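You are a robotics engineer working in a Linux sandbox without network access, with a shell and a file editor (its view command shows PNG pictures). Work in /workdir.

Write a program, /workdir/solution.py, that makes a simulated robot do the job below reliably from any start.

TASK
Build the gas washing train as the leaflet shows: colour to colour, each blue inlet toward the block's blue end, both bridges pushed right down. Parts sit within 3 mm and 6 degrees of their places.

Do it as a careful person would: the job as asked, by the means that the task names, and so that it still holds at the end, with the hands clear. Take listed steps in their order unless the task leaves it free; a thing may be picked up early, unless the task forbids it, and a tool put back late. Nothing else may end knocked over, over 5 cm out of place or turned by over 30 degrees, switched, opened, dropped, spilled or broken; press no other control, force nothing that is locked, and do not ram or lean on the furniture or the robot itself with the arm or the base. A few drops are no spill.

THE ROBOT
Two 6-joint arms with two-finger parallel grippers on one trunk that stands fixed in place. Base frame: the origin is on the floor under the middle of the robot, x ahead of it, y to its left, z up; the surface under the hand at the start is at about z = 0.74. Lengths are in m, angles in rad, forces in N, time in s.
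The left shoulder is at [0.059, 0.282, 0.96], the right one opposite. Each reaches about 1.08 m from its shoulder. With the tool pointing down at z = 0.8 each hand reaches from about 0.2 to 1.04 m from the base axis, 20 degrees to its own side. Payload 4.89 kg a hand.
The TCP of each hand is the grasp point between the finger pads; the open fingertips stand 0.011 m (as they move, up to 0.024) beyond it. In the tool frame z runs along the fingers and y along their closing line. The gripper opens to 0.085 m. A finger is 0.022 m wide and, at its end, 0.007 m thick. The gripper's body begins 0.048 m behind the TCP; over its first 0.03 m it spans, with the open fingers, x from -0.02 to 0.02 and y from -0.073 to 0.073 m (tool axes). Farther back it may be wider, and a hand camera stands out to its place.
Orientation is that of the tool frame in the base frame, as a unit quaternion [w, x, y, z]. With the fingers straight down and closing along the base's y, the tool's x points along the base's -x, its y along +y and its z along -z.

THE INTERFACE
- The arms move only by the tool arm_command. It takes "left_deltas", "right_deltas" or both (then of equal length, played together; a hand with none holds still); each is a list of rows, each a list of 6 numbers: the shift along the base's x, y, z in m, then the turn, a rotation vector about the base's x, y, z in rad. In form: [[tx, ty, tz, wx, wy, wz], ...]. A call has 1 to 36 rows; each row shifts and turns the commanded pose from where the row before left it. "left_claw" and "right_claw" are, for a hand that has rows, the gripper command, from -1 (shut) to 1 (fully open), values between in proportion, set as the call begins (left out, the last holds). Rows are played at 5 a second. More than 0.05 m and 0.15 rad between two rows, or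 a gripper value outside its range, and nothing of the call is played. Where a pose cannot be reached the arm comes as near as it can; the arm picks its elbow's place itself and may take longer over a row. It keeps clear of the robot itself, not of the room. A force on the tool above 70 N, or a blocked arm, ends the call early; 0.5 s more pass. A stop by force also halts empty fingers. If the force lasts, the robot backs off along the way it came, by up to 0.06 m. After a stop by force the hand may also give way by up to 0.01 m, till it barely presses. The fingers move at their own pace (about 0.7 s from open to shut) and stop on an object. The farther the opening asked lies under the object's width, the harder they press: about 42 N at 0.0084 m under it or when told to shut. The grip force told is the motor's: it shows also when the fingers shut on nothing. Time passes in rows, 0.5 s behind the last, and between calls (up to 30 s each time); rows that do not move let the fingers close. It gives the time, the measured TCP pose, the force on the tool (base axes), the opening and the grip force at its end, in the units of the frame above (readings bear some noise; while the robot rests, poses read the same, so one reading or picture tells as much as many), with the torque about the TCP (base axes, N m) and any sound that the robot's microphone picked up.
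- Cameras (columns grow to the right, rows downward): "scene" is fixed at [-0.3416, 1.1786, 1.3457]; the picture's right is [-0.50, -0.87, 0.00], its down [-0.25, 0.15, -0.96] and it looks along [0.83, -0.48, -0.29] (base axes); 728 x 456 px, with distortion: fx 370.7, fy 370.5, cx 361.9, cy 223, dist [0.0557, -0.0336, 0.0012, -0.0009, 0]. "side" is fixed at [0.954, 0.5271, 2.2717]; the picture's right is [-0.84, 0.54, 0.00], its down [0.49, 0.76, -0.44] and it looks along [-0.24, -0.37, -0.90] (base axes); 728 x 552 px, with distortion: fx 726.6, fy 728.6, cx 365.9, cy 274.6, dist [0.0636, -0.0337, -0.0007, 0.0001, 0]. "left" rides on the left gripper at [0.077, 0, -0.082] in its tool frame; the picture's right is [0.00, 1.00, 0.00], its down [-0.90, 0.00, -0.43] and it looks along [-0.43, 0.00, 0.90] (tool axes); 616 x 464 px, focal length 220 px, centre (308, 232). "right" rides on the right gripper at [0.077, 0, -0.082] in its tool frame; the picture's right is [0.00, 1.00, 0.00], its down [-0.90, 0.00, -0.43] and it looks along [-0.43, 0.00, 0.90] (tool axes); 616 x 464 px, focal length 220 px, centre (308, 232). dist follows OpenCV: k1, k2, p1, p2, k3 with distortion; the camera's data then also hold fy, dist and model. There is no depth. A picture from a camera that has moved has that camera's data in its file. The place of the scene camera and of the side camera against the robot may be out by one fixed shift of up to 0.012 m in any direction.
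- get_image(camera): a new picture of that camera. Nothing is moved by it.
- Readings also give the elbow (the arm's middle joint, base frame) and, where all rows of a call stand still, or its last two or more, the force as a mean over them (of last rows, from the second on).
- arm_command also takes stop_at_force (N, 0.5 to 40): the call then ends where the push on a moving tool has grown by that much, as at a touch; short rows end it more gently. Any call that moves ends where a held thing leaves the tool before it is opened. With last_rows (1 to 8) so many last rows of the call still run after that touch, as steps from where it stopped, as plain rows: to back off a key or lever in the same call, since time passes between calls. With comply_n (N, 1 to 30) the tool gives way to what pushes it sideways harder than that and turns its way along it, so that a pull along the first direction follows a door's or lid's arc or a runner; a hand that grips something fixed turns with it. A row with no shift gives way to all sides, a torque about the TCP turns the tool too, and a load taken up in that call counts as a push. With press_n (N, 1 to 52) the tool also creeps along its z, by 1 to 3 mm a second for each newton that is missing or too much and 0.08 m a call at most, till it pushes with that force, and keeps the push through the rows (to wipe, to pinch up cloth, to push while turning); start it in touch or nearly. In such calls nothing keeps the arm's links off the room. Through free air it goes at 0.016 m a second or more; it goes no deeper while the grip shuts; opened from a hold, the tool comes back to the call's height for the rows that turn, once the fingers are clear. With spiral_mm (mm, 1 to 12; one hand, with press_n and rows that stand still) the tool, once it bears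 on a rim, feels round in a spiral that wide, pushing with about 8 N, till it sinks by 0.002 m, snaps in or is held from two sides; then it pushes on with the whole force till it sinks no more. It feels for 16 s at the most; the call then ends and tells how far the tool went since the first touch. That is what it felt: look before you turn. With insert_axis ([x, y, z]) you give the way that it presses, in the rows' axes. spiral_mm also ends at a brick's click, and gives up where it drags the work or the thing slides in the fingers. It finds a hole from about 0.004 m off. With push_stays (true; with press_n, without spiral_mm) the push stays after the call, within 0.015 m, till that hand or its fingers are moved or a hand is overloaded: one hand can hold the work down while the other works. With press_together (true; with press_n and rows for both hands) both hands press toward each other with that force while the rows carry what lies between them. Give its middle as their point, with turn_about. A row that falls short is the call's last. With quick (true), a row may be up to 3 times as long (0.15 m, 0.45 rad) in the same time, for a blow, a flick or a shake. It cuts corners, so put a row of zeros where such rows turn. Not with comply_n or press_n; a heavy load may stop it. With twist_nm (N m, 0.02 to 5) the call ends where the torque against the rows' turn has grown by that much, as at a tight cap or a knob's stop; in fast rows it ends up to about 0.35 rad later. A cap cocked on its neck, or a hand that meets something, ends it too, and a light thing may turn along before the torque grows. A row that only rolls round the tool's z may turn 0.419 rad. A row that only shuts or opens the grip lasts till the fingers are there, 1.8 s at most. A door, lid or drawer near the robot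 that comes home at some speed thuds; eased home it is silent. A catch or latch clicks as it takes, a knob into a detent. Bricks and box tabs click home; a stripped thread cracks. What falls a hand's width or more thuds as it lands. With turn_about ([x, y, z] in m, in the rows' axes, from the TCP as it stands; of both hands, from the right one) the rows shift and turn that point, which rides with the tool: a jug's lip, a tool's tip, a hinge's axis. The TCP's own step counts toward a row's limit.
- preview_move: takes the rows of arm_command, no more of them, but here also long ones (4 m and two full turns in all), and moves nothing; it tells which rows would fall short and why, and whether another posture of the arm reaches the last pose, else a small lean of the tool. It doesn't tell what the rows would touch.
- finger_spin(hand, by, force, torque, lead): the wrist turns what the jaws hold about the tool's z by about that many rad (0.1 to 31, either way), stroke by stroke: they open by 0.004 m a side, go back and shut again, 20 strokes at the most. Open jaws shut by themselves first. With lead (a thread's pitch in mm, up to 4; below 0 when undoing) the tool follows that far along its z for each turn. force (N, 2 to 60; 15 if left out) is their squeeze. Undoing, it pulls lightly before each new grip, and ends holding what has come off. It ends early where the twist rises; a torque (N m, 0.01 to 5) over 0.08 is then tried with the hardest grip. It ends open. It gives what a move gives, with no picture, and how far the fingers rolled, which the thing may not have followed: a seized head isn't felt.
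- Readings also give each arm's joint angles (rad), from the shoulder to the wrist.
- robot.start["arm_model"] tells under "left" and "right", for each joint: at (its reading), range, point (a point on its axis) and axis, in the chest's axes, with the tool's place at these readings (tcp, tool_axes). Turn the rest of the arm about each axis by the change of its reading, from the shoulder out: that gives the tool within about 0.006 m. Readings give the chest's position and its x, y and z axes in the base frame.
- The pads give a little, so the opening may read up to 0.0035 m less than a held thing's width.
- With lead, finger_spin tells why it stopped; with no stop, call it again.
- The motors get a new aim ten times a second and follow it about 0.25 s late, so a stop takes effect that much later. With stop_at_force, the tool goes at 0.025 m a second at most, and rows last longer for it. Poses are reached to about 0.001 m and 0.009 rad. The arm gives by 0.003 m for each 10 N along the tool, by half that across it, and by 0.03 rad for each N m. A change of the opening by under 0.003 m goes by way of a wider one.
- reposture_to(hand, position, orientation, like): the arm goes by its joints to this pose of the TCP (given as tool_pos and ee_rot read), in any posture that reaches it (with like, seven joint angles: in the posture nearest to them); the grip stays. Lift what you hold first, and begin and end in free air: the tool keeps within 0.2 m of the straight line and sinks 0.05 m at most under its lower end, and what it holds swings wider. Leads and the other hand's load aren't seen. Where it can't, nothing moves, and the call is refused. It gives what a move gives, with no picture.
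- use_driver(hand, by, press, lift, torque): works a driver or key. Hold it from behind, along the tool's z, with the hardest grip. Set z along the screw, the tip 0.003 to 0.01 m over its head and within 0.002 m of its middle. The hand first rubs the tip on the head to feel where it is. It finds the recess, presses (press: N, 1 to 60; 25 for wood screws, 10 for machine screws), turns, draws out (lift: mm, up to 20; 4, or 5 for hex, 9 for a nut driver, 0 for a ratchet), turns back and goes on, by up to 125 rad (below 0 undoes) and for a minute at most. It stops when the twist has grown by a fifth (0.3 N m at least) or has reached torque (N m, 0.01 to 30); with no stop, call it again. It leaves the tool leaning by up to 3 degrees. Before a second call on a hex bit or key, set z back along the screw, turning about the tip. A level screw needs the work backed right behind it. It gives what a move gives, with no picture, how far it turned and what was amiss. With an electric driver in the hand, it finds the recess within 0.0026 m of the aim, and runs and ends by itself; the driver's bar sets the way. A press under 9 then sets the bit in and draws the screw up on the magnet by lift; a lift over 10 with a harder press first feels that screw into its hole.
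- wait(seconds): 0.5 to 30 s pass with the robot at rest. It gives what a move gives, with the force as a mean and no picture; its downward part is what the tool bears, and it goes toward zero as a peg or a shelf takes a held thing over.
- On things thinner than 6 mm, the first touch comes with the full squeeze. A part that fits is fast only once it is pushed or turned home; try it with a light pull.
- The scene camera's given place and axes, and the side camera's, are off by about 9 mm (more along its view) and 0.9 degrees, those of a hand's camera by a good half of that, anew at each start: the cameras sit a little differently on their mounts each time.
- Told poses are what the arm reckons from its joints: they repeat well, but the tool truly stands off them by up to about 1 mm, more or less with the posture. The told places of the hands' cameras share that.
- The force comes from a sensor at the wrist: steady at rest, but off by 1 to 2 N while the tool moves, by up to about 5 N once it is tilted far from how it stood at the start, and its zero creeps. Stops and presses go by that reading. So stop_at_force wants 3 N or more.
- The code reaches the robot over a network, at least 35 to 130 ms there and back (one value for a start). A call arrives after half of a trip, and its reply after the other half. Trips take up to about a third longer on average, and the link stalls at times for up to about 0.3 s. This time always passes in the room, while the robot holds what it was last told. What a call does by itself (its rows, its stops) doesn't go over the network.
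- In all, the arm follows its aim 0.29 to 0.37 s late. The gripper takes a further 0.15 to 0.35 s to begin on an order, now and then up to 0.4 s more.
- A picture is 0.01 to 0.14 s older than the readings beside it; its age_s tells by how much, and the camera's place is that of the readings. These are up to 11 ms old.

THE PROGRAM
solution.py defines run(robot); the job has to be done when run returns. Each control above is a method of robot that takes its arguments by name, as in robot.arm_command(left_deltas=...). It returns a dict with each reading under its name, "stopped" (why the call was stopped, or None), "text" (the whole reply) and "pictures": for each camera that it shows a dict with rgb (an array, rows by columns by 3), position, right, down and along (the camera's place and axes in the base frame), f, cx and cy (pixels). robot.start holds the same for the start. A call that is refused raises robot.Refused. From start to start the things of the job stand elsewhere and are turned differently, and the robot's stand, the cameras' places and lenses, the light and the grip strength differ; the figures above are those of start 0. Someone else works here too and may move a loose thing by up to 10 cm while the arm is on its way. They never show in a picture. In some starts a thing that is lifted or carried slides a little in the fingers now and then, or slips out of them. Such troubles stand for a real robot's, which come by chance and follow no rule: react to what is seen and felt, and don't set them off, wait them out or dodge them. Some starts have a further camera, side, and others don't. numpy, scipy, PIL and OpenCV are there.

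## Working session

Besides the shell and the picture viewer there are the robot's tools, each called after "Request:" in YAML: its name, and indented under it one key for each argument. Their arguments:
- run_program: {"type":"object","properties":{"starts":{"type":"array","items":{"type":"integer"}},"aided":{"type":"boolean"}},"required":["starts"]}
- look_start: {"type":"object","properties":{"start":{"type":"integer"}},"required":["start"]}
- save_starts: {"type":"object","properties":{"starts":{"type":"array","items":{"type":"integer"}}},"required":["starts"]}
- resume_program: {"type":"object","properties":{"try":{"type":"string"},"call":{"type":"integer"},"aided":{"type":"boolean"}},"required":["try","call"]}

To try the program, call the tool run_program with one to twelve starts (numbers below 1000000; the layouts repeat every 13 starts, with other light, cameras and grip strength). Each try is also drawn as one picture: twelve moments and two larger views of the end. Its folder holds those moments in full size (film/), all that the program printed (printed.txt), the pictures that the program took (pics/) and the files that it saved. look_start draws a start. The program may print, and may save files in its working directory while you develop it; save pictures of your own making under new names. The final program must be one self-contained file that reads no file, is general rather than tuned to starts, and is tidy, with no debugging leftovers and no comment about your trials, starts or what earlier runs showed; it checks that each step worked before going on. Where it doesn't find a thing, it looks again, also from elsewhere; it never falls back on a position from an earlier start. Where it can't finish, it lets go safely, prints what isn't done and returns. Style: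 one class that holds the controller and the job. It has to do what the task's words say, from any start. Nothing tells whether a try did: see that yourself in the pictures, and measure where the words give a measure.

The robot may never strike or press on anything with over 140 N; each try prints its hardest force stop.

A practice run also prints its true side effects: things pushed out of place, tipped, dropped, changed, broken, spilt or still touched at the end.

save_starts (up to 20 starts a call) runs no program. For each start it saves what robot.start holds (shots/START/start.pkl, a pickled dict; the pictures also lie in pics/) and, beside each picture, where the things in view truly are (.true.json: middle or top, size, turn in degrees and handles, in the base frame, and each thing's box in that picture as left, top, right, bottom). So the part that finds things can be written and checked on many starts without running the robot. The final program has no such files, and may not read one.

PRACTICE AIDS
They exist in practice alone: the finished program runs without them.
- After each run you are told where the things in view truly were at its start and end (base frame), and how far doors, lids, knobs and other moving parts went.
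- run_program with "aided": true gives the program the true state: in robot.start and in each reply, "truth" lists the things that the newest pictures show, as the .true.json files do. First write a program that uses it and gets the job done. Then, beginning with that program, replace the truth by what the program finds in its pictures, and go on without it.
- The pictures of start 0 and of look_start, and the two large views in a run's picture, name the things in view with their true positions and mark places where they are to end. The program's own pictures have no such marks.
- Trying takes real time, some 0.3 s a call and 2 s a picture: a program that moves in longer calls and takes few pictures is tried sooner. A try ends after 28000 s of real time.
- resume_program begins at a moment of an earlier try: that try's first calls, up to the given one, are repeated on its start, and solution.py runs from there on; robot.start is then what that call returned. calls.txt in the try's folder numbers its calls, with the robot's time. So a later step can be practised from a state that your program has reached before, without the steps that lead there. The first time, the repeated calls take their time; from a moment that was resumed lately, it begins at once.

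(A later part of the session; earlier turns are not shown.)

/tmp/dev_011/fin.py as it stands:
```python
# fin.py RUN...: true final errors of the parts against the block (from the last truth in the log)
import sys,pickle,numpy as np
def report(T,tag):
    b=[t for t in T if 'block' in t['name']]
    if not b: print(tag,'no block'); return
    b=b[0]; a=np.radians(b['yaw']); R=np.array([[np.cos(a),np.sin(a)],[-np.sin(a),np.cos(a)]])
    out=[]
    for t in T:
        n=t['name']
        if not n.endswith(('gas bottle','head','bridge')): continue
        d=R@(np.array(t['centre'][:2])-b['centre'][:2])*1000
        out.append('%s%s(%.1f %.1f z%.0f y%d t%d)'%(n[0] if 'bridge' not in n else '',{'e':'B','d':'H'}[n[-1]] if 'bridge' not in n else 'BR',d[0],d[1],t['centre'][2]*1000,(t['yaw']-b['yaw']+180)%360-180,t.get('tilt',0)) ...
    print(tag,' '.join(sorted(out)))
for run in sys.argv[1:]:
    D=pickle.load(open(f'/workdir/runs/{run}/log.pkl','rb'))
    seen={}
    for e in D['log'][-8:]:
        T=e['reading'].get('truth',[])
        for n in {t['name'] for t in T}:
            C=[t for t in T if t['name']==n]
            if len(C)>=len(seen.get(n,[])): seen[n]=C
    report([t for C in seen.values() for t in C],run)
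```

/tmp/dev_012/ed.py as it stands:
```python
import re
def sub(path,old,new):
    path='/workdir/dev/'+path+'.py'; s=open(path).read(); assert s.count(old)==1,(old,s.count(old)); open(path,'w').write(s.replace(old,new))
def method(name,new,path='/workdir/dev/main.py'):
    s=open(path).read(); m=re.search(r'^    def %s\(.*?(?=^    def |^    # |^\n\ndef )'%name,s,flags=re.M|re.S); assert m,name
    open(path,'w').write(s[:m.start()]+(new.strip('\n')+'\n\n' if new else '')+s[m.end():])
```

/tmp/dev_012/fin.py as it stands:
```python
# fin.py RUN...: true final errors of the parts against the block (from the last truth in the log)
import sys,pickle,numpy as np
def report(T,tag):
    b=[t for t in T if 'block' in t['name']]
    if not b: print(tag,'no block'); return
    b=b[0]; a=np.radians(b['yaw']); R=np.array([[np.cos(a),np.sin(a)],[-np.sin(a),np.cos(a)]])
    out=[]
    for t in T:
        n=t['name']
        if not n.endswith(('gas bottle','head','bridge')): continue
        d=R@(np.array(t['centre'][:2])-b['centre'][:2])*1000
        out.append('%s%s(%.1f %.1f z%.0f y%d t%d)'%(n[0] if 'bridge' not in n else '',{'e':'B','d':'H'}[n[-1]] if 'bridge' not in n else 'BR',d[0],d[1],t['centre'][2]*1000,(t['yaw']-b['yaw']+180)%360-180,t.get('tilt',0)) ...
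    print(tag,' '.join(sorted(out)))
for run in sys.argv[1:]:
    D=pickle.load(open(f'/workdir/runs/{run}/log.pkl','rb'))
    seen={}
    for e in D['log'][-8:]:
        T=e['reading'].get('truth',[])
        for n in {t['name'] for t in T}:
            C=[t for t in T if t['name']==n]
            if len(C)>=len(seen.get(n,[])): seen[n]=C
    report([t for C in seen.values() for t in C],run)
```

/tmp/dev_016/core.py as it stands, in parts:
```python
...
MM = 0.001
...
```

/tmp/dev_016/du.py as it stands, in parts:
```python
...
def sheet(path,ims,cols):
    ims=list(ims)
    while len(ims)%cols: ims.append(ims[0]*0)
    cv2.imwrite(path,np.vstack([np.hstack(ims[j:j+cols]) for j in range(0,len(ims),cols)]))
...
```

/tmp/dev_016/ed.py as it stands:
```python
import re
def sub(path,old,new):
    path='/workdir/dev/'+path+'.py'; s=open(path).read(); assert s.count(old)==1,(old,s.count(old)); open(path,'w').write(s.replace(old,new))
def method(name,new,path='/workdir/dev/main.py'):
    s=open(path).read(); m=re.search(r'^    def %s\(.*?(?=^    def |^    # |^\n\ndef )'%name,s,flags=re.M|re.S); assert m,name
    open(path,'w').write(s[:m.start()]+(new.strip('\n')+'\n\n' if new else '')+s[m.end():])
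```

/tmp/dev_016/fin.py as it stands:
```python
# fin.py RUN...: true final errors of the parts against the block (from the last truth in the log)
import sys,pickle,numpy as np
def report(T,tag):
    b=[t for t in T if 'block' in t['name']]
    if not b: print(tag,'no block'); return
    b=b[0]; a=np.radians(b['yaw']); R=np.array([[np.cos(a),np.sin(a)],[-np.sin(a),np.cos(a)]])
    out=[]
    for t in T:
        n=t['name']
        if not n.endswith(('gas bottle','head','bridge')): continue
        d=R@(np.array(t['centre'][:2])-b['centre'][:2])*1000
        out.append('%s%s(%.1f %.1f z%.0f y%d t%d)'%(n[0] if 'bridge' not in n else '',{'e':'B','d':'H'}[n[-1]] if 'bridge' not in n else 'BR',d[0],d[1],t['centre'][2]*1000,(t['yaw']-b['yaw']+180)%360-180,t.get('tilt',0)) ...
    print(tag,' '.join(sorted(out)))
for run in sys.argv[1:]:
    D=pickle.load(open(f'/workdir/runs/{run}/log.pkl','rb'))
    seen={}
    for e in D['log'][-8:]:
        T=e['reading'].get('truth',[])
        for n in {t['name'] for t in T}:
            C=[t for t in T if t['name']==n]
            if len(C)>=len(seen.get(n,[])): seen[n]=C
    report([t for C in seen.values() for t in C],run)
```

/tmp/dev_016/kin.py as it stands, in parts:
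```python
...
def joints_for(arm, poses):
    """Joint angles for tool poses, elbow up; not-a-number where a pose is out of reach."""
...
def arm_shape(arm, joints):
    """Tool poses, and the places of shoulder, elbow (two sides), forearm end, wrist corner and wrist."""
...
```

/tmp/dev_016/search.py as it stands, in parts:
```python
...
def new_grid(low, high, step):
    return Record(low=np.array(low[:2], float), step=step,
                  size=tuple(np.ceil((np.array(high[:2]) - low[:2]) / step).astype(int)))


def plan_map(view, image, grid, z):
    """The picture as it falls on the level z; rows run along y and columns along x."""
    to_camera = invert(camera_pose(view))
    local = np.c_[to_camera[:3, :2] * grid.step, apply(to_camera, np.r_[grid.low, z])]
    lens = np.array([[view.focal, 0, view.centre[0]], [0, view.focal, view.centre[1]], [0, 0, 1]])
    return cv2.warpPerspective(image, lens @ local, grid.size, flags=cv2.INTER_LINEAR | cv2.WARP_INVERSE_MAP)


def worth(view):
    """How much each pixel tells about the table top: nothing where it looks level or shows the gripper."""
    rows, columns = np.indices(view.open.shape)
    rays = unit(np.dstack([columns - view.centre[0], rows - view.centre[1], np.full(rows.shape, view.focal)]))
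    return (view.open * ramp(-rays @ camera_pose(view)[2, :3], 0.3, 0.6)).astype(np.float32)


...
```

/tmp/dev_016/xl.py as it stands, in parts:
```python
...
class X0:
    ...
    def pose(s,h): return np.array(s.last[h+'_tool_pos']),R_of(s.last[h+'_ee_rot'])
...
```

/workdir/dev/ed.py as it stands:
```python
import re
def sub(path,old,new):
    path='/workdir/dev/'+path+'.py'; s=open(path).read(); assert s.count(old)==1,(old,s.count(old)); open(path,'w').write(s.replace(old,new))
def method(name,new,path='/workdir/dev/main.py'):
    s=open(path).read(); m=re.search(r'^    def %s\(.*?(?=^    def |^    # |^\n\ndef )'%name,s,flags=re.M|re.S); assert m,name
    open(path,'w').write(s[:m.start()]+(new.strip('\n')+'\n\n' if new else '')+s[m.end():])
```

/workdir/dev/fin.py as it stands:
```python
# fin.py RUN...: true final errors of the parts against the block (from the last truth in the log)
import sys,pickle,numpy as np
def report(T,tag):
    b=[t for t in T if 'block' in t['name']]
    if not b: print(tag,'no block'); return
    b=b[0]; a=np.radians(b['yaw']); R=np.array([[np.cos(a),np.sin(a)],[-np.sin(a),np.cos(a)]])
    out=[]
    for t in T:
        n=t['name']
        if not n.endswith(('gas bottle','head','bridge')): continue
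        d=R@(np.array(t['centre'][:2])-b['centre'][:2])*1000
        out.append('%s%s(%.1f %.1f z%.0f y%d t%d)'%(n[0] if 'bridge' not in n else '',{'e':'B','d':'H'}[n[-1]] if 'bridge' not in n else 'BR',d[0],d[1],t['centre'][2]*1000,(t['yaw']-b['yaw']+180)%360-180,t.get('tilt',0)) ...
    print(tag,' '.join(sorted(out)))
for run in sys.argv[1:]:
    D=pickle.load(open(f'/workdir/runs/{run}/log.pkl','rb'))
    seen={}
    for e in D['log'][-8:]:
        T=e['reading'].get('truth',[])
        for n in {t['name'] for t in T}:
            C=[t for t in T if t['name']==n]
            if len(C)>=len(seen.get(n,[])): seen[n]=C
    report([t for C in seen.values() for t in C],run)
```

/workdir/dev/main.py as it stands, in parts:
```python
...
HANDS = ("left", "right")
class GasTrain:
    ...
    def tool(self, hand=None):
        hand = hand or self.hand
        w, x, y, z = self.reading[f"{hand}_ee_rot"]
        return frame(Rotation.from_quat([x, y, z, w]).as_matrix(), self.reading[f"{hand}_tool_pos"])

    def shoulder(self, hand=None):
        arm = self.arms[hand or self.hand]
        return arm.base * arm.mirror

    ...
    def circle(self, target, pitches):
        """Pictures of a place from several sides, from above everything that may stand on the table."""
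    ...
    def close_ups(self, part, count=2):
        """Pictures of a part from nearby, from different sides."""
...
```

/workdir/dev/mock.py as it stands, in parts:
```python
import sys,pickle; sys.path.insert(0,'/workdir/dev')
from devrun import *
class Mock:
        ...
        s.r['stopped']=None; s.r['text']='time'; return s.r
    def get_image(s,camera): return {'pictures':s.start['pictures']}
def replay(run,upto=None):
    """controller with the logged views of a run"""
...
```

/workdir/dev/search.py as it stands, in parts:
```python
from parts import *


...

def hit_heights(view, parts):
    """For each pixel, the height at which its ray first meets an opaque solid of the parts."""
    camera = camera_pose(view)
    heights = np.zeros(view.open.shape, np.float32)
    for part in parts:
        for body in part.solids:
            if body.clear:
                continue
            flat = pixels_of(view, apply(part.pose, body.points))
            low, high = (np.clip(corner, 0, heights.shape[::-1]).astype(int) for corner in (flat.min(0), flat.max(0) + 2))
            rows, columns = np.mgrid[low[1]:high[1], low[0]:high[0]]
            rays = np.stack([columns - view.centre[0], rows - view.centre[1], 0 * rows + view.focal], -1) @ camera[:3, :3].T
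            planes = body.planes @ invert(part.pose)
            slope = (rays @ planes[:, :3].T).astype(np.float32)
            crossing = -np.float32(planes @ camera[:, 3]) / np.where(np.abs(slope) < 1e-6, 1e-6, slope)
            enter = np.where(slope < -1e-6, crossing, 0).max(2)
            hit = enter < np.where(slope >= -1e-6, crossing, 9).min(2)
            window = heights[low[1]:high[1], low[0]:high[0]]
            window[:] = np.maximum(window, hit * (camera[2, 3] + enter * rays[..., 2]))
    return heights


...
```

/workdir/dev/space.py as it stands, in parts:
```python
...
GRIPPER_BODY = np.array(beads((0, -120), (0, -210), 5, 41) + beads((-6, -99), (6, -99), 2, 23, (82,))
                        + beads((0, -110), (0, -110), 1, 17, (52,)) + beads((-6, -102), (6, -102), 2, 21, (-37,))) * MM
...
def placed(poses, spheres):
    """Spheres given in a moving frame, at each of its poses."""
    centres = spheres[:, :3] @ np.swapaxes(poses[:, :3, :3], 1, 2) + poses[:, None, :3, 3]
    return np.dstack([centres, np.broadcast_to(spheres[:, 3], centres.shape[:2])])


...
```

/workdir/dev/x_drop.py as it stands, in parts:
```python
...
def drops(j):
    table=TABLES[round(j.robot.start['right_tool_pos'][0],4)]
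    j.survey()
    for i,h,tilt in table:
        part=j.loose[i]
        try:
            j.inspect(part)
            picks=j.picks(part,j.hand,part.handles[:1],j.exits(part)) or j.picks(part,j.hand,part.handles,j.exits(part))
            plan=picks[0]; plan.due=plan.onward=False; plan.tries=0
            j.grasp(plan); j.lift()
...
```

Request:
run_program:
  starts: [30,31,32,35,36,37,26,27]
  aided: true

```text
start 30: the program ran to its end; ended at 512 s after 209 calls; force stops 0; side effects: none; picture: runs/017_start30/film.png
truly, at the start (base frame, m): bottle block middle [0.641, -0.14, 0.757], turned -46.0 degrees; red banded gas bottle middle [0.622, -0.315, 0.792], turned -5.0 degrees; red bottle head middle [0.672, 0.216, 0.756], turned 18.0 degrees; yellow banded gas bottle middle [0.471, -0.129, 0.792], turned -36.0 degrees; yellow bottle head middle [0.574, 0.047, 0.823], turned -45.0 degrees; green banded gas bottle middle [0.483, 0.039, 0.792], turned -43.0 degrees; green bottle head middle [0.613, 0.087, 0.823], turned -45.0 degrees; glass bridge middle [0.641, 0.003, 0.781], turned 45.0 degrees; glass bridge middle [0.66, 0.178, 0.763], turned -45.0 degrees; head rack middle [0.638, 0.062, 0.79], turned -45.0 degrees; right hotplate plug middle [0.663, 0.494, 0.786], turned -45.0 degrees; gas train leaflet middle [0.957, -0.075, 0.873], turned -82.0 degrees
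truly, at the end (base frame, m): bottle block middle [0.641, -0.14, 0.757], turned -46.0 degrees; red banded gas bottle middle [0.59, -0.087, 0.801], turned 145.0 degrees; red bottle head middle [0.59, -0.087, 0.857], turned -45.0 degrees; yellow banded gas bottle middle [0.643, -0.142, 0.801], turned -156.0 degrees; yellow bottle head middle [0.642, -0.142, 0.837], turned -45.0 degrees; green banded gas bottle middle [0.696, -0.196, 0.801], turned -164.0 degrees; green bottle head middle [0.696, -0.196, 0.837], turned -47.0 degrees; glass bridge middle [0.616, -0.115, 0.915], turned 133.0 degrees; glass bridge middle [0.67, -0.169, 0.915], turned -45.0 degrees
The gas washing train is built.
real time 748 s, cpu 60 s

start 31: the program ran to its end; ended at 686 s after 270 calls; force stops 0; side effects: none; picture: runs/017_start31/film.png
truly, at the start (base frame, m): bottle block middle [0.338, -0.527, 0.757], turned 93.0 degrees; red banded gas bottle middle [0.27, -0.727, 0.792], turned 178.0 degrees; red bottle head middle [0.518, -0.596, 0.756], turned -120.0 degrees; yellow banded gas bottle middle [0.415, -0.316, 0.792], turned 170.0 degrees; yellow bottle head middle [0.72, -0.35, 0.754], turned -55.0 degrees; green banded gas bottle middle [0.31, -0.36, 0.792], turned -90.0 degrees; green bottle head middle [0.467, -0.329, 0.754], turned 128.0 degrees; glass bridge middle [0.505, -0.451, 0.781], turned 0.0 degrees; glass bridge middle [0.592, -0.424, 0.775], turned 14.0 degrees
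truly, at the end (base frame, m): bottle block middle [0.338, -0.527, 0.757], turned 93.0 degrees; red banded gas bottle middle [0.343, -0.601, 0.801], turned 106.0 degrees; red bottle head middle [0.343, -0.602, 0.857], turned 91.0 degrees; yellow banded gas bottle middle [0.339, -0.526, 0.801], turned 99.0 degrees; yellow bottle head middle [0.338, -0.527, 0.837], turned 93.0 degrees; green banded gas bottle middle [0.334, -0.45, 0.801], turned -73.0 degrees; green bottle head middle [0.335, -0.451, 0.837], turned 93.0 degrees; glass bridge middle [0.336, -0.489, 0.915], turned -88.0 degrees; glass bridge middle [0.341, -0.564, 0.915], turned 95.0 degrees; head rack middle [0.545, -0.408, 0.79], turned -90.0 degrees
Looking again: the block has moved.
The gas washing train is built.
real time 941 s, cpu 81 s

start 32: the program ran to its end; ended at 705 s after 282 calls; force stops 0; side effects: none; picture: runs/017_start32/film.png
truly, at the start (base frame, m): bottle block middle [0.39, -0.567, 0.757], turned -93.0 degrees; red banded gas bottle middle [0.358, -0.783, 0.792], turned -103.0 degrees; red bottle head middle [0.782, -0.428, 0.756], turned -102.0 degrees; yellow banded gas bottle middle [0.302, -0.584, 0.792], turned 160.0 degrees; yellow bottle head middle [0.332, -0.458, 0.754], turned 177.0 degrees; green banded gas bottle middle [0.337, -0.33, 0.792], turned -158.0 degrees; green bottle head middle [0.67, -0.312, 0.754], turned -80.0 degrees; glass bridge middle [0.505, -0.451, 0.781], turned 0.0 degrees; glass bridge middle [0.543, -0.42, 0.775], turned -175.0 degrees; head rack middle [0.545, -0.408, 0.79], turned -90.0 degrees; right hotplate plug middle [0.868, -0.12, 0.786], turned -90.0 degrees; gas train leaflet middle [0.717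, -0.723, 0.873], turned -128.0 degrees
truly, at the end (base frame, m): bottle block middle [0.39, -0.567, 0.757], turned -93.0 degrees; red banded gas bottle middle [0.395, -0.494, 0.801], turned 90.0 degrees; red bottle head middle [0.395, -0.493, 0.857], turned -94.0 degrees; yellow banded gas bottle middle [0.39, -0.569, 0.801], turned -97.0 degrees; yellow bottle head middle [0.39, -0.569, 0.837], turned -91.0 degrees; green banded gas bottle middle [0.386, -0.646, 0.801], turned 115.0 degrees; green bottle head middle [0.386, -0.646, 0.837], turned -93.0 degrees; glass bridge middle [0.392, -0.532, 0.915], turned -93.0 degrees; glass bridge middle [0.389, -0.608, 0.915], turned -94.0 degrees; head rack middle [0.545, -0.408, 0.79], turned -90.0 degrees
The gas washing train is built.
real time 902 s, cpu 68 s

start 35: the program ran to its end; ended at 320 s after 101 calls; force stops 0; side effects: none; picture: runs/017_start35/film.png
truly, at the start (base frame, m): bottle block middle [0.646, -0.121, 0.757], turned -90.0 degrees; red banded gas bottle middle [0.669, -0.422, 0.792], turned 145.0 degrees; red bottle head middle [0.87, 0.089, 0.757], turned 90.0 degrees; yellow banded gas bottle middle [0.555, 0.016, 0.792], turned -138.0 degrees; yellow bottle head middle [0.736, 0.04, 0.823], turned -88.0 degrees; green banded gas bottle middle [0.533, -0.22, 0.792], turned -177.0 degrees; green bottle head middle [0.792, 0.042, 0.823], turned -88.0 degrees; glass bridge middle [0.756, -0.038, 0.781], turned 2.0 degrees; glass bridge middle [0.889, -0.015, 0.77], turned -132.0 degrees; head rack middle [0.794, 0.007, 0.79], turned -88.0 degrees; gas train leaflet middle [0.951, -0.315, 0.873], turned -121.0 degrees
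truly, at the end (base frame, m): bottle block middle [0.646, -0.121, 0.757], turned -90.0 degrees; red banded gas bottle middle [0.669, -0.422, 0.792], turned 145.0 degrees; red bottle head middle [0.87, 0.089, 0.757], turned 90.0 degrees; yellow banded gas bottle middle [0.555, 0.016, 0.792], turned -138.0 degrees; yellow bottle head middle [0.736, 0.04, 0.823], turned -88.0 degrees; green banded gas bottle middle [0.533, -0.22, 0.792], turned -177.0 degrees; green bottle head middle [0.792, 0.042, 0.823], turned -88.0 degrees; glass bridge middle [0.756, -0.038, 0.781], turned 2.0 degrees; glass bridge middle [0.889, -0.015, 0.77], turned -132.0 degrees; gas train leaflet middle [0.951, -0.315, 0.873], turned -121.0 degrees
Looking again: the arm was stopped on its way.
Looking again: the arm was stopped on its way.
Looking again: the arm was stopped on its way.
Looking again: the arm was stopped on its way.
Looking again: the arm was stopped on its way.
The arm stays where it is: the arm was stopped on its way.
Not done: red bottle, yellow bottle, green bottle, red head, yellow head, green head, bridge, bridge not in place.
real time 494 s, cpu 138 s

start 36: the program ran to its end; ended at 765 s after 298 calls; force stops 0; side effects: none; picture: runs/017_start36/film.png
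truly, at the start (base frame, m): bottle block middle [0.406, -0.533, 0.757], turned -89.0 degrees; red banded gas bottle middle [0.319, -0.374, 0.792], turned 69.0 degrees; red bottle head middle [0.761, -0.281, 0.756], turned -86.0 degrees; yellow banded gas bottle middle [0.406, -0.287, 0.792], turned 148.0 degrees; yellow bottle head middle [0.339, -0.28, 0.756], turned -134.0 degrees; green banded gas bottle middle [0.317, -0.603, 0.792], turned 123.0 degrees; green bottle head middle [0.545, -0.322, 0.823], turned -90.0 degrees; glass bridge middle [0.505, -0.401, 0.781], turned 0.0 degrees; glass bridge middle [0.585, -0.401, 0.781], turned 0.0 degrees; head rack middle [0.545, -0.357, 0.79], turned -90.0 degrees; gas train leaflet middle [0.699, -0.667, 0.873], turned -130.0 degrees
truly, at the end (base frame, m): bottle block middle [0.406, -0.533, 0.757], turned -89.0 degrees; red banded gas bottle middle [0.405, -0.459, 0.801], turned -36.0 degrees; red bottle head middle [0.405, -0.459, 0.857], turned -89.0 degrees; yellow banded gas bottle middle [0.406, -0.535, 0.801], turned -98.0 degrees; yellow bottle head middle [0.406, -0.535, 0.837], turned -89.0 degrees; green banded gas bottle middle [0.406, -0.611, 0.801], turned -132.0 degrees; green bottle head middle [0.406, -0.611, 0.837], turned -91.0 degrees; glass bridge middle [0.405, -0.497, 0.915], turned 91.0 degrees; glass bridge middle [0.406, -0.573, 0.915], turned -90.0 degrees; head rack middle [0.545, -0.357, 0.79], turned -90.0 degrees
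Looking again: the block has moved.
The gas washing train is built.
real time 977 s, cpu 82 s

start 37: the program ran to its end; ended at 547 s after 240 calls; force stops 0; side effects: none; picture: runs/017_start37/film.png
truly, at the start (base frame, m): bottle block middle [0.377, -0.555, 0.757], turned -86.0 degrees; red banded gas bottle middle [0.296, -0.841, 0.792], turned -147.0 degrees; red bottle head middle [0.751, -0.327, 0.756], turned -72.0 degrees; yellow banded gas bottle middle [0.331, -0.358, 0.792], turned 153.0 degrees; yellow bottle head middle [0.291, -0.494, 0.753], turned 118.0 degrees; green banded gas bottle middle [0.28, -0.431, 0.792], turned -56.0 degrees; green bottle head middle [0.426, -0.44, 0.754], turned -142.0 degrees; glass bridge middle [0.509, -0.418, 0.775], turned -145.0 degrees; glass bridge middle [0.592, -0.441, 0.781], turned 4.0 degrees; head rack middle [0.55, -0.4, 0.79], turned -86.0 degrees; gas train leaflet middle [0.668, -0.732, 0.873], turned -131.0 degrees
truly, at the end (base frame, m): bottle block middle [0.377, -0.555, 0.757], turned -86.0 degrees; red banded gas bottle middle [0.372, -0.481, 0.801], turned -36.0 degrees; red bottle head middle [0.372, -0.48, 0.857], turned -84.0 degrees; yellow banded gas bottle middle [0.377, -0.557, 0.801], turned -98.0 degrees; yellow bottle head middle [0.377, -0.557, 0.837], turned -86.0 degrees; green banded gas bottle middle [0.384, -0.632, 0.801], turned 83.0 degrees; green bottle head middle [0.383, -0.632, 0.837], turned -87.0 degrees; glass bridge middle [0.381, -0.595, 0.915], turned 96.0 degrees; glass bridge middle [0.375, -0.519, 0.915], turned -88.0 degrees; head rack middle [0.55, -0.4, 0.79], turned -86.0 degrees
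The gas washing train is built.
real time 798 s, cpu 62 s

start 26: the program ran to its end; ended at 826 s after 323 calls; force stops 0; side effects: none; picture: runs/017_start26/film.png
truly, at the start (base frame, m): bottle block middle [0.598, -0.12, 0.757], turned -46.0 degrees; red banded gas bottle middle [0.841, -0.289, 0.792], turned -5.0 degrees; red bottle head middle [0.666, 0.128, 0.769], turned 60.0 degrees; yellow banded gas bottle middle [0.452, -0.092, 0.792], turned -15.0 degrees; yellow bottle head middle [0.426, -0.04, 0.753], turned 71.0 degrees; green banded gas bottle middle [0.571, -0.224, 0.792], turned -12.0 degrees; green bottle head middle [0.608, 0.206, 0.754], turned -7.0 degrees; glass bridge middle [0.604, 0.088, 0.775], turned -139.0 degrees; glass bridge middle [0.659, 0.261, 0.747], turned -34.0 degrees; right hotplate plug middle [0.628, 0.529, 0.786], turned -45.0 degrees; head rack middle [0.597, 0.09, 0.79], turned -42.0 degrees; ethanol wash bottle middle [0.726, 0.74, 0.99], turned -87.0 degrees; red wash bottle cap middle [0.73, 0.772, 1.046], turned -87.0 degrees; coil spring middle [0.666, 0.766, 0.915], turned -133.0 degrees
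truly, at the end (base frame, m): bottle block middle [0.598, -0.12, 0.757], turned -46.0 degrees; red banded gas bottle middle [0.546, -0.068, 0.801], turned 145.0 degrees; red bottle head middle [0.546, -0.068, 0.857], turned -46.0 degrees; yellow banded gas bottle middle [0.6, -0.121, 0.801], turned 134.0 degrees; yellow bottle head middle [0.6, -0.121, 0.837], turned -44.0 degrees; green banded gas bottle middle [0.652, -0.176, 0.801], turned 142.0 degrees; green bottle head middle [0.652, -0.175, 0.837], turned -46.0 degrees; glass bridge middle [0.573, -0.095, 0.915], turned -44.0 degrees; glass bridge middle [0.627, -0.148, 0.915], turned 133.0 degrees
The gas washing train is built.
real time 1084 s, cpu 80 s

start 27: the program ran to its end; ended at 719 s after 288 calls; force stops 0; side effects: none; picture: runs/017_start27/film.png
truly, at the start (base frame, m): bottle block middle [0.565, -0.203, 0.757], turned -37.0 degrees; red banded gas bottle middle [0.838, -0.357, 0.792], turned -111.0 degrees; red bottle head middle [0.65, -0.021, 0.757], turned -24.0 degrees; yellow banded gas bottle middle [0.468, -0.01, 0.792], turned 98.0 degrees; yellow bottle head middle [0.563, 0.056, 0.823], turned -45.0 degrees; green banded gas bottle middle [0.543, -0.033, 0.792], turned 136.0 degrees; green bottle head middle [0.707, 0.121, 0.763], turned 151.0 degrees; glass bridge middle [0.63, 0.012, 0.781], turned 45.0 degrees; glass bridge middle [0.686, 0.069, 0.781], turned 45.0 degrees; head rack middle [0.627, 0.071, 0.79], turned -45.0 degrees; right hotplate plug middle [0.663, 0.494, 0.786], turned -45.0 degrees
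truly, at the end (base frame, m): bottle block middle [0.565, -0.203, 0.757], turned -37.0 degrees; red banded gas bottle middle [0.506, -0.159, 0.801], turned 47.0 degrees; red bottle head middle [0.505, -0.158, 0.857], turned -35.0 degrees; yellow banded gas bottle middle [0.567, -0.205, 0.801], turned -104.0 degrees; yellow bottle head middle [0.566, -0.205, 0.837], turned -36.0 degrees; green banded gas bottle middle [0.628, -0.25, 0.801], turned -66.0 degrees; green bottle head middle [0.628, -0.249, 0.837], turned -37.0 degrees; glass bridge middle [0.537, -0.182, 0.915], turned -39.0 degrees; glass bridge middle [0.598, -0.227, 0.915], turned -35.0 degrees
The gas washing train is built.
real time 912 s, cpu 74 s
```

```bash
cd /workdir; python3 dev/fin.py 017_start{30,31,32,36,37,26,27} 2>&1 | cut -c1-220; grep -v "found" runs/017_start35/notes.txt | sed 's/  */ /g' | cut -c1-260 | sed -n 1,22p; for s in 31 36; do grep -B4 SETBACK runs/017_start$s/notes.txt | sed 's/  */ /g' | cut -c1-150; done
```

```text
017_start30 BR(-35.3 -0.6 z915 y179 t0) BR(41.0 0.7 z915 y1 t0) gB(78.5 0.7 z801 y-118 t0) gH(78.5 0.7 z837 y-1 t0) rB(-73.6 0.1 z801 y-169 t0) rH(-73.6 0.1 z857 y1 t0) yB(2.8 0.0 z801 y-110 t0) yH(2.1 -0.7 z837 y1 t0)
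017_start31 BR(-37.1 -1.1 z915 y2 t0) BR(38.1 0.0 z915 y179 t0) gB(77.1 -0.0 z801 y-166 t0) gH(76.1 -1.0 z837 y0 t0) rB(-74.2 -1.1 z801 y13 t0) rH(-75.2 -1.1 z857 y-2 t0) yB(0.9 -1.1 z801 y6 t0) yH(0.0 0.0 z837 y0 t0)
017_start32 BR(-35.1 0.2 z915 y0 t0) BR(41.0 1.1 z915 y-1 t0) gB(79.1 0.1 z801 y-152 t0) gH(79.1 0.1 z837 y0 t0) rB(-73.2 1.2 z801 y-177 t0) rH(-74.2 1.1 z857 y-1 t0) yB(2.0 0.1 z801 y-4 t0) yH(2.0 0.1 z837 y2 t0)
017_start36 BR(-36.0 -0.4 z915 y-180 t0) BR(40.0 -0.7 z915 y-1 t0) gB(78.0 -1.4 z801 y-43 t0) gH(78.0 -1.4 z837 y-2 t0) rB(-74.0 0.3 z801 y53 t0) rH(-74.0 0.3 z857 y0 t0) yB(2.0 -0.0 z801 y-9 t0) yH(2.0 -0.0 z837 y0 t0)
017_start37 BR(-36.1 0.5 z915 y-2 t0) BR(40.2 1.2 z915 y-178 t0) gB(77.3 1.6 z801 y169 t0) gH(77.2 0.6 z837 y-1 t0) rB(-74.2 0.2 z801 y50 t0) rH(-75.2 0.2 z857 y2 t0) yB(2.0 -0.1 z801 y-12 t0) yH(2.0 -0.1 z837 y0 t0)
017_start26 BR(-35.3 -0.6 z915 y2 t0) BR(40.3 1.4 z915 y179 t0) gB(77.8 -0.1 z801 y-172 t0) gH(77.1 0.6 z837 y0 t0) rB(-73.5 -1.3 z801 y-169 t0) rH(-73.5 -1.3 z857 y0 t0) yB(2.1 0.7 z801 y-180 t0) yH(2.1 0.7 z837 y2 t0)
017_start27 BR(-35.0 -0.1 z915 y-2 t0) BR(40.8 0.7 z915 y2 t0) gB(78.6 0.4 z801 y-29 t0) gH(78.0 1.2 z837 y0 t0) rB(-73.6 -0.4 z801 y84 t0) rH(-75.0 -0.2 z857 y2 t0) yB(2.8 -0.4 z801 y-67 t0) yH(2.0 -1.0 z837 y1 t0)
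[1 p2 t0] standing <block [ 649.8 -122.9 737.7] yaw -90.2 tilt 0.5 sup 0.99/276>
[18 p10 t39] calibrated <block [ 645.6 -123.3 740. ] yaw -90.3 tilt 0.0 sup 0.98/2208> [-1.1 -1.9 -4.9 1. -1.2 1.2] 8
[18 p10 t39] bundled [-1.1 -1.9 -4.9 1. -1.2 1.2] [0.98]
[18 p10 t39] standing <rack [792.8 7.4 739.6] yaw -87.6 tilt 0.0 sup 0.75/1704>
[26 p14 t56] standing <rack [792.8 7.5 739.6] yaw -87.6 tilt 0.0 sup 0.76/2667>
[26 p14 t56] standing <leaflet [ 950.2 -315.2 740.1] yaw -120.8 tilt 0.0 sup 0.90/536>
[26 p14 t56] bundled [-0.3 -2.3 -5.2 0. -2.8 1.3] [0.98, 0.76]
[26 p14 t56] bundled [-0.4 -2.6 -5.4 -0.6 -2.8 1.3] [0.98, 0.9, 0.79, 0.83, 0.85, 0.81, 0.79, 0.77, 0.96, 0.86]
[27 p14 t89] move 14 None [0.6988, -0.4109, 0.9014] F [-0.3, -0.8, -0.2] w 0.0851 stopped in row 14 (right hand): the arm was blocked ['the right forearm leant on something, up to 24 N', 'stops so far: 1']
[27 p14 t89] SETBACK the arm was stopped on its way
[28 p14 t93] move 16 8 [0.7055, -0.4109, 0.9737] F [0.0, -1.0, -0.6] w 0.0851 ['the right forearm leant on something, up to 65 N', 'hardest press of base, trunk or arm so far: 57 N', 'stops so far: 1']
[29 p14 t96] move 10 None [0.7487, -0.1821, 1.0628] F [-0.1, -1.1, -0.3] w 0.0851 ['the right forearm leant on something, up to 52 N', 'hardest press of base, trunk or arm so far: 57 N', 'stops so far: 1']
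[31 p15 t99] move 15 None [0.6175, -0.1964, 1.0597] F [0.0, -1.0, 0.2] w 0.0851 ['hardest press of base, trunk or arm so far: 57 N', 'stops so far: 1']
[33 p16 t103] move 15 None [0.5355, -0.0936, 1.0604] F [0.0, -1.1, -0.3] w 0.0851 ['hardest press of base, trunk or arm so far: 57 N', 'stops so far: 1']
[35 p17 t107] move 15 None [0.6577, -0.0453, 1.0598] F [0.2, -0.3, -0.8] w 0.0851 ['hardest press of base, trunk or arm so far: 57 N', 'stops so far: 1']
[36 p18 t107] standing <block [ 645.9 -123.2 740. ] yaw -90.4 tilt 0.0 sup 0.99/1104>
[36 p18 t107] standing <rack [793. 7.5 739.8] yaw -87.6 tilt 0.0 sup 0.92/675>
[37 p18 t111] move 5 None [0.6926, 0.0419, 1.0599] F [-0.3, -0.6, 0.0] w 0.0851 ['hardest press of base, trunk or arm so far: 57 N', 'stops so far: 1']
[39 p19 t114] move 15 None [0.5838, -0.0362, 1.0606] F [-0.1, -0.8, -0.4] w 0.0851 ['hardest press of base, trunk or arm so far: 57 N', 'stops so far: 1']
[41 p20 t118] move 15 None [0.6514, -0.1533, 1.0607] F [-0.4, -0.4, 0.2] w 0.0851 ['hardest press of base, trunk or arm so far: 57 N', 'stops so far: 1']
[43 p21 t122] move 15 None [0.773, -0.0974, 1.0597] F [-0.6, -1.1, -0.6] w 0.0851 ['hardest press of base, trunk or arm so far: 57 N', 'stops so far: 1']
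[44 p22 t122] standing <rack [793. 7.5 739.7] yaw -87.6 tilt 0.0 sup 0.92/1396>
[118 p49 t291] gauge <yellow head [ 731.3 -339.4 774.9] yaw -54.0 tilt 83.0 sup 0.85/177> 0.72 0.85 [-0.7 -0.7 -1.8 7.4 18.4 5.4]
[118 p49 t291] DELIVER -0.5236 [ 338.6 -524. 854.6] lean 1.317
[121 p50 t305] gauge <yellow head [ 338.6 -524.2 954. ] yaw 62.9 tilt 0.3 sup 0.82/176> 0.82 0.81 [ 0.1 0. 0.3 -1.1 2.3 1.4]
[121 p50 t305] block <block [ 338.5 -523.9 739.9] yaw 92.9 tilt 0.0 sup 0.25/79>
[121 p50 t305] SETBACK the block has moved
[151 p57 t399] host <yellow bottle [ 405.3 -534.8 748.9] yaw 105.4 tilt 0.0 sup 0.51/35> [ 0. -0. -0. 0. 0. -0.]
[151 p57 t399] error [-0.5 0.4 -1.1 -4.5 5.8 1. ]
[154 p58 t405] gauge <yellow head [ 404.9 -534.7 883.1] yaw 75.3 tilt 0.4 sup 0.71/176> 0.71 0.72 [-0.1 -0. 0. 0.2 -0.4 -0.3]
[154 p58 t405] block <block [ 404.9 -535.1 739.9] yaw -89.6 tilt 0.0 sup 0.20/55>
[154 p58 t405] SETBACK the block has moved
```

```bash
cd /workdir; ls runs/017_start35/film runs/017_start35/pics | head -30 | tr '\n' ' '; python3 - <<'E'
import sys; sys.path.insert(0,'dev')
from mock import *
j=replay('017_start35',15)
arm=j.arms['right']
import re
for i in (13,14,15): print(j.D['log'][i]['reading']['right_tool_pos'],j.D['log'][i]['reading']['right_elbow'])
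s=j.D['start']['pictures']; print(s.keys())
ims=[cv2.resize(s[k]['rgb'][...,::-1],None,fx=1.2,fy=1.2)[:548] for k in ('scene','side') if k in s]
cv2.imwrite('v/a.png',np.hstack([np.pad(i,((0,548-len(i)),(0,0),(0,0))) for i in ims]))
E
sed -n 26,29p runs/017_start35/calls.txt
```

```text
runs/017_start35/film: 00_0s.png 01_16s.png 02_34s.png 03_44s.png 04_89s.png 05_103s.png 06_146s.png 07_167s.png 08_202s.png 09_230s.png 10_291s.png 11_320s.png  runs/017_start35/pics: 000_left.json 000_left.png 000_right.json 000_right.png 000_scene.json 000_scene.png 000_side.json 000_side.png 001_right.json 001_right.png 005_right.json 005_right.png 008_right.json 008_right.png 010_right.json [0.6506, -0.1536, 1.0591] [0.2019, -0.382, 1.359]
[0.7742, -0.0973, 1.06] [0.33, -0.3429, 1.2801]
[0.7487, -0.1821, 1.0628] [0.2798, -0.38, 1.321]
dict_keys(['scene', 'right', 'left', 'side'])
26 55.6 s get_image
27 88.9 s arm_command
28 92.8 s arm_command
29 95.6 s arm_command
```

View /workdir/runs/017_start35/film.png

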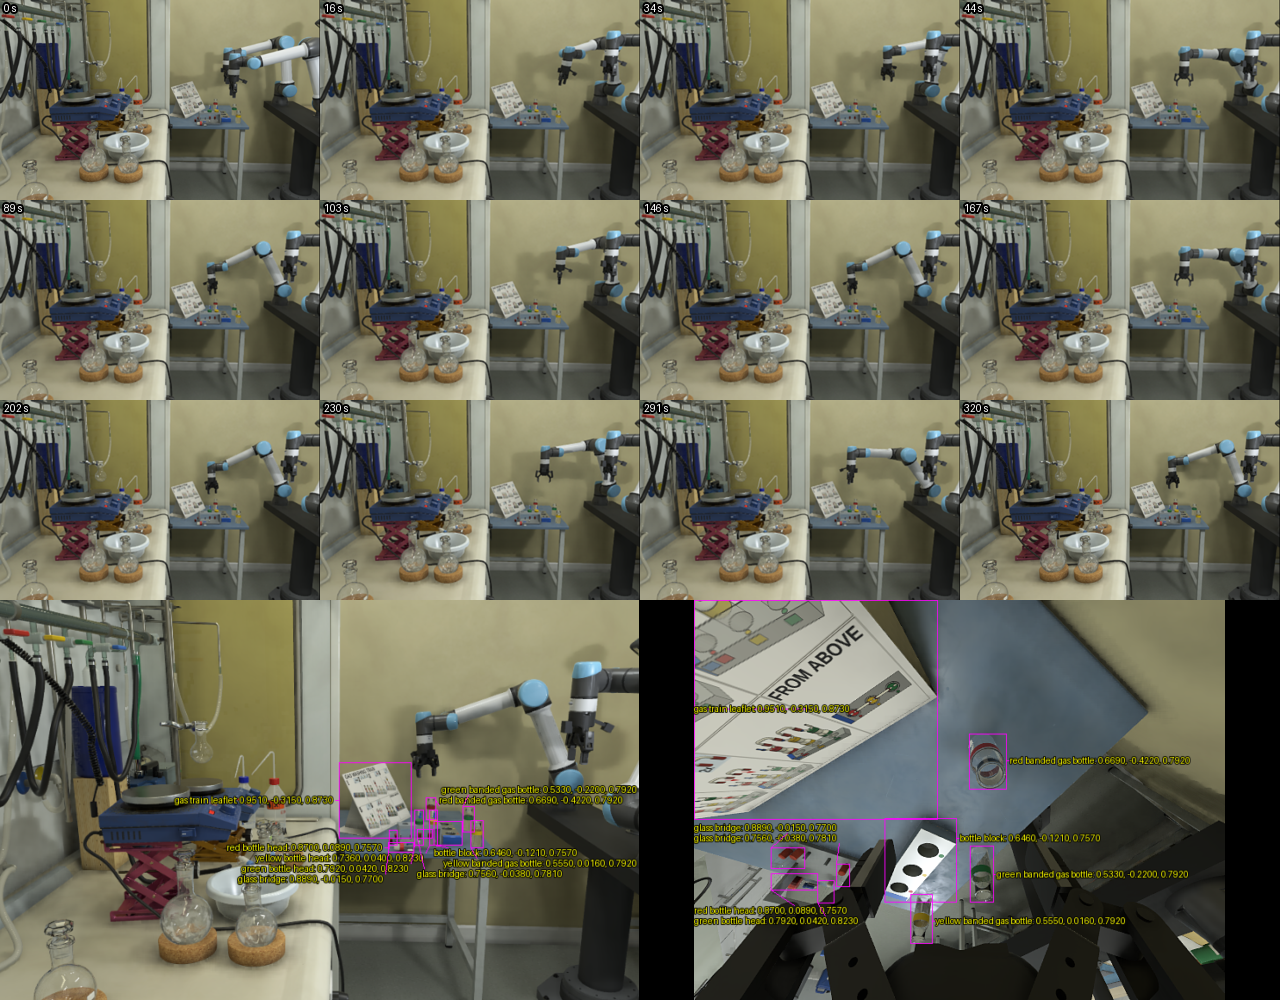

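```bash
cd /workdir; cat > dev/t31.py <<'E'
import sys; sys.path.insert(0,'dev')
from mock import *
from du import sheet
ims=[]
for run in sys.argv[1:]:
    j=replay(run,15); views=j.all[3:15]; c=j.block.pose[:3,3]
    g=new_grid(c-.9,c+.9,.005); tot=0;w=0
    for v in views:
        s=plan_map(v,worth(v),g,.74); tot=tot+plan_map(v,v.image,g,.74)*s[...,None]; w=w+s
    im=(tot/(w[...,None]+1e-3))[...,::-1].clip(0,255).astype('u1').copy()
    for h in HANDS: cv2.circle(im,tuple(((j.shoulder(h)[:2]-g.low)/g.step).astype(int).tolist()),6,(0,0,255),-1)
    cv2.putText(im,run[4:],(5,20),0,.6,(0,255,255),2); ims.append(im[:360,:360])
sheet('v/a.png',ims,4)
E
python3 dev/t31.py 017_start{35,30,31,32,36,37,26,27}
```

```text
(no output)
```

View /workdir/v/a.png

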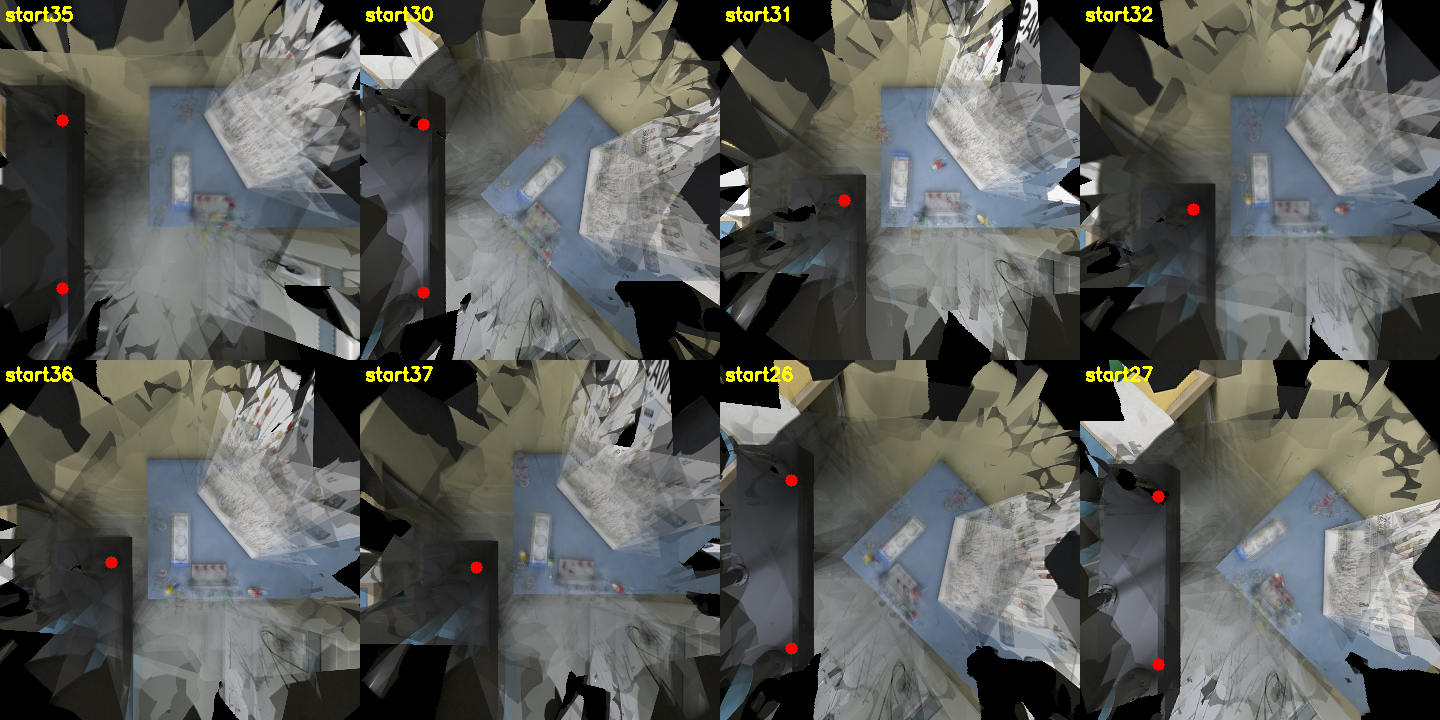

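```bash
cd /workdir; python3 - <<'E'
import sys; sys.path.insert(0,'/workdir/dev')
from ed import *
sub('search','def hit_heights(','''def table_sides(views, spot, z):
    """The sides of the table top round a spot on it, found by its colour: outward normal (x, y) and offset."""
    grid = new_grid(spot - 1, spot + 1, 5 * MM)
    shares = np.array([plan_map(view, worth(view), grid, z) for view in views])
    tints = np.array([plan_map(view, view.image / (view.image.sum(2, keepdims=True) + 10), grid, z) for view in views])
    tint = np.median(tints[:, 160:240, 160:240][shares[:, 160:240, 160:240] > 0.5], axis=0)
    alike = np.sum((np.linalg.norm(tints - tint, axis=3) < 0.05) * shares, axis=0) / (shares.sum(0) + 0.2)
    labels = ndimage.label(ndimage.binary_opening(alike > 0.5, iterations=3))[0]
    top = labels == np.argmax(np.bincount(labels[160:240, 160:240].ravel(), minlength=2)[1:]) + 1
    corners = cv2.boxPoints(cv2.minAreaRect(np.argwhere(top)[:, ::-1].astype(np.float32)))
    return ConvexHull(grid.low + corners * grid.step).equations


def hit_heights(''')
sub('search','from parts import *','from parts import *\nfrom scipy.spatial import ConvexHull')
E
cat > dev/t32.py <<'E'
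import sys; sys.path.insert(0,'dev')
from mock import *
np.set_printoptions(precision=2,suppress=True,linewidth=200)
for run in sys.argv[1:]:
    n=15 if run>='017' else 12
    j=replay(run,n); views=j.all[3:n]; t=time.time(); S=table_sides(views,j.block.pose[:3,3],.74); t=time.time()-t
    a=np.degrees(np.arctan2(S[:,1],S[:,0])); order=np.argsort((a+100)%360); S=S[order]   # wall, far, front, near
    f=lambda P:np.asarray(P)[...,:2]@S[:,:2].T+S[:,2]
    things=f([p.pose[:3,3] for p in j.loose if p.pose is not None])
    sk=[];
    for e in j.D['log'][2:]:
        j.reading=e['reading']; h=e['hand']; T=j.tool(h)[None]; s=arm_shape(j.arms[h],joints_for(j.arms[h],T))[1]
        sk.append(np.vstack([s[0,3:],placed(T,GRIPPER_BODY)[0,5:6,:3]]))
    d=f(sk); off=d[...,2]>0
    print(run[4:],'%.1f'%a[order][0],'size %.3f %.2f'%(-S[0,2]-S[2,2],-S[1,2]-S[3,2]),'things',things.max(0),'u<=%.2f'%-things[:,3].min(),'| wall',d[...,0].max(0),'off front u max %.2f'%(-d[...,3][off].min() if off.any() else 0),'%.1fs'%t)
    if run=='017_start35':
        import re
        T=j.close_ups; j.reading=j.D['log'][14]['reading']; j.calibrated={'right'}; j.hand='right'
        def trav(g,w=None):
            s=arm_shape(j.arms['right'],joints_for(j.arms['right'],g[None]))[1]; print('   contact pose',g[:3,3],f(s[0,3:])[:,0]); raise KeyError
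        j.travel=trav
        try: j.close_ups(j.bottles[0],1)
        except KeyError: pass
E
python3 dev/t32.py 017_start{35,30,31,32,36,37,26,27} 016_start{35,34} 013_start{2,3,9} | sed 's/  */ /g'
```

```text
start35 -89.0 size 0.702 1.05 things [-0.16 -0.65 -0.03 -0.05] u<=0.40 | wall [-0.15 -0.28 -0.27 -0.21] off front u max 0.22 0.4s
 contact pose [ 0.68 -0.43 0.89] [-0.03 -0.16 -0.13]
start30 -45.0 size 0.700 1.00 things [-0.33 -0.56 -0.02 -0.03] u<=0.43 | wall [-0.26 -0.35 -0.28 -0.23] off front u max 0.44 0.3s
start31 -86.5 size 1.489 1.13 things [-0.51 -0.6 -0.57 -0.04] u<=0.53 | wall [-0.41 -0.45 -0.38 -0.45] off front u max 0.00 0.3s
start32 -66.7 size 1.108 1.15 things [-0.27 -0.45 -0.41 -0.18] u<=0.70 | wall [-0.22 -0.27 -0.23 -0.2 ] off front u max 0.00 0.3s
start36 -90.0 size 0.710 1.11 things [-0.33 -0.59 -0.06 -0.08] u<=0.52 | wall [-0.27 -0.35 -0.27 -0.21] off front u max 0.39 0.3s
start37 -68.8 size 1.024 1.23 things [-0.21 -0.53 -0.38 -0.09] u<=0.69 | wall [-0.19 -0.23 -0.18 -0.14] off front u max 0.00 0.3s
start26 -44.5 size 0.703 0.97 things [-0.14 -0.53 -0.05 -0.06] u<=0.44 | wall [-0.07 -0.16 -0.09 -0.04] off front u max 0.52 0.4s
start27 -23.9 size 1.172 1.15 things [-0.2 -0.6 -0.49 -0.19] u<=0.55 | wall [-0.2 -0.25 -0.15 -0.09] off front u max 0.00 0.4s
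start35 -89.4 size 0.701 1.02 things [-0.17 -0.62 -0.03 -0.05] u<=0.40 | wall [-0.06 -0.19 -0.17 -0.12] off front u max 0.12 0.2s
start34 -45.0 size 0.700 1.11 things [-0.21 -0.61 -0.02 -0.01] u<=0.50 | wall [-0.2 -0.29 -0.21 -0.21] off front u max 0.43 0.2s
start2 -45.0 size 0.697 1.06 things [-0.33 -0.59 -0.06 -0.03] u<=0.47 | wall [-0.19 -0.29 -0.23 -0.15] off front u max 0.41 0.2s
start3 -45.0 size 0.697 1.06 things [-0.22 -0.6 -0.02 -0.1 ] u<=0.46 | wall [-0.2 -0.29 -0.22 -0.22] off front u max 0.46 0.2s
start9 -90.0 size 0.705 1.12 things [-0.17 -0.72 -0.03 -0.05] u<=0.40 | wall [-0.06 -0.19 -0.17 -0.11] off front u max 0.12 0.2s
```

```bash
cd /workdir; cat > dev/t33.py <<'E'
import sys; sys.path.insert(0,'dev')
from mock import *
from du import sheet
ims=[]
for run in sys.argv[1:]:
    j=replay(run,15); views=j.all[3:15]; spot=j.block.pose[:3,3]; z=.74
    grid = new_grid(spot - 1, spot + 1, 5 * MM)
    shares = np.array([plan_map(view, worth(view), grid, z) for view in views])
    tints = np.array([plan_map(view, view.image / (view.image.sum(2, keepdims=True) + 10), grid, z) for view in views])
    tint = np.median(tints[:, 160:240, 160:240][shares[:, 160:240, 160:240] > 0.5], axis=0)
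    alike = np.sum((np.linalg.norm(tints - tint, axis=3) < 0.05) * shares, axis=0) / (shares.sum(0) + 0.2)
    print(run,(tint*100).round(1)); im=(alike*255).astype('u1')[20:380,20:380].copy(); cv2.putText(im,run[4:],(5,20),0,.6,255,2); ims.append(im)
sheet('v/a.png',ims,4)
E
python3 dev/t33.py 017_start{31,32,37,27,35,30,36,26}
```

```text
017_start31 [29.6 32.3 35.3]
017_start32 [28.3 32.2 36.4]
017_start37 [28.5 32.1 36.1]
017_start27 [29.4 32.4 35.9]
017_start35 [28.4 32.2 36.5]
017_start30 [28.3 32.1 36.9]
017_start36 [28.4 32.2 36.6]
017_start26 [28.2 32.1 36.9]
```

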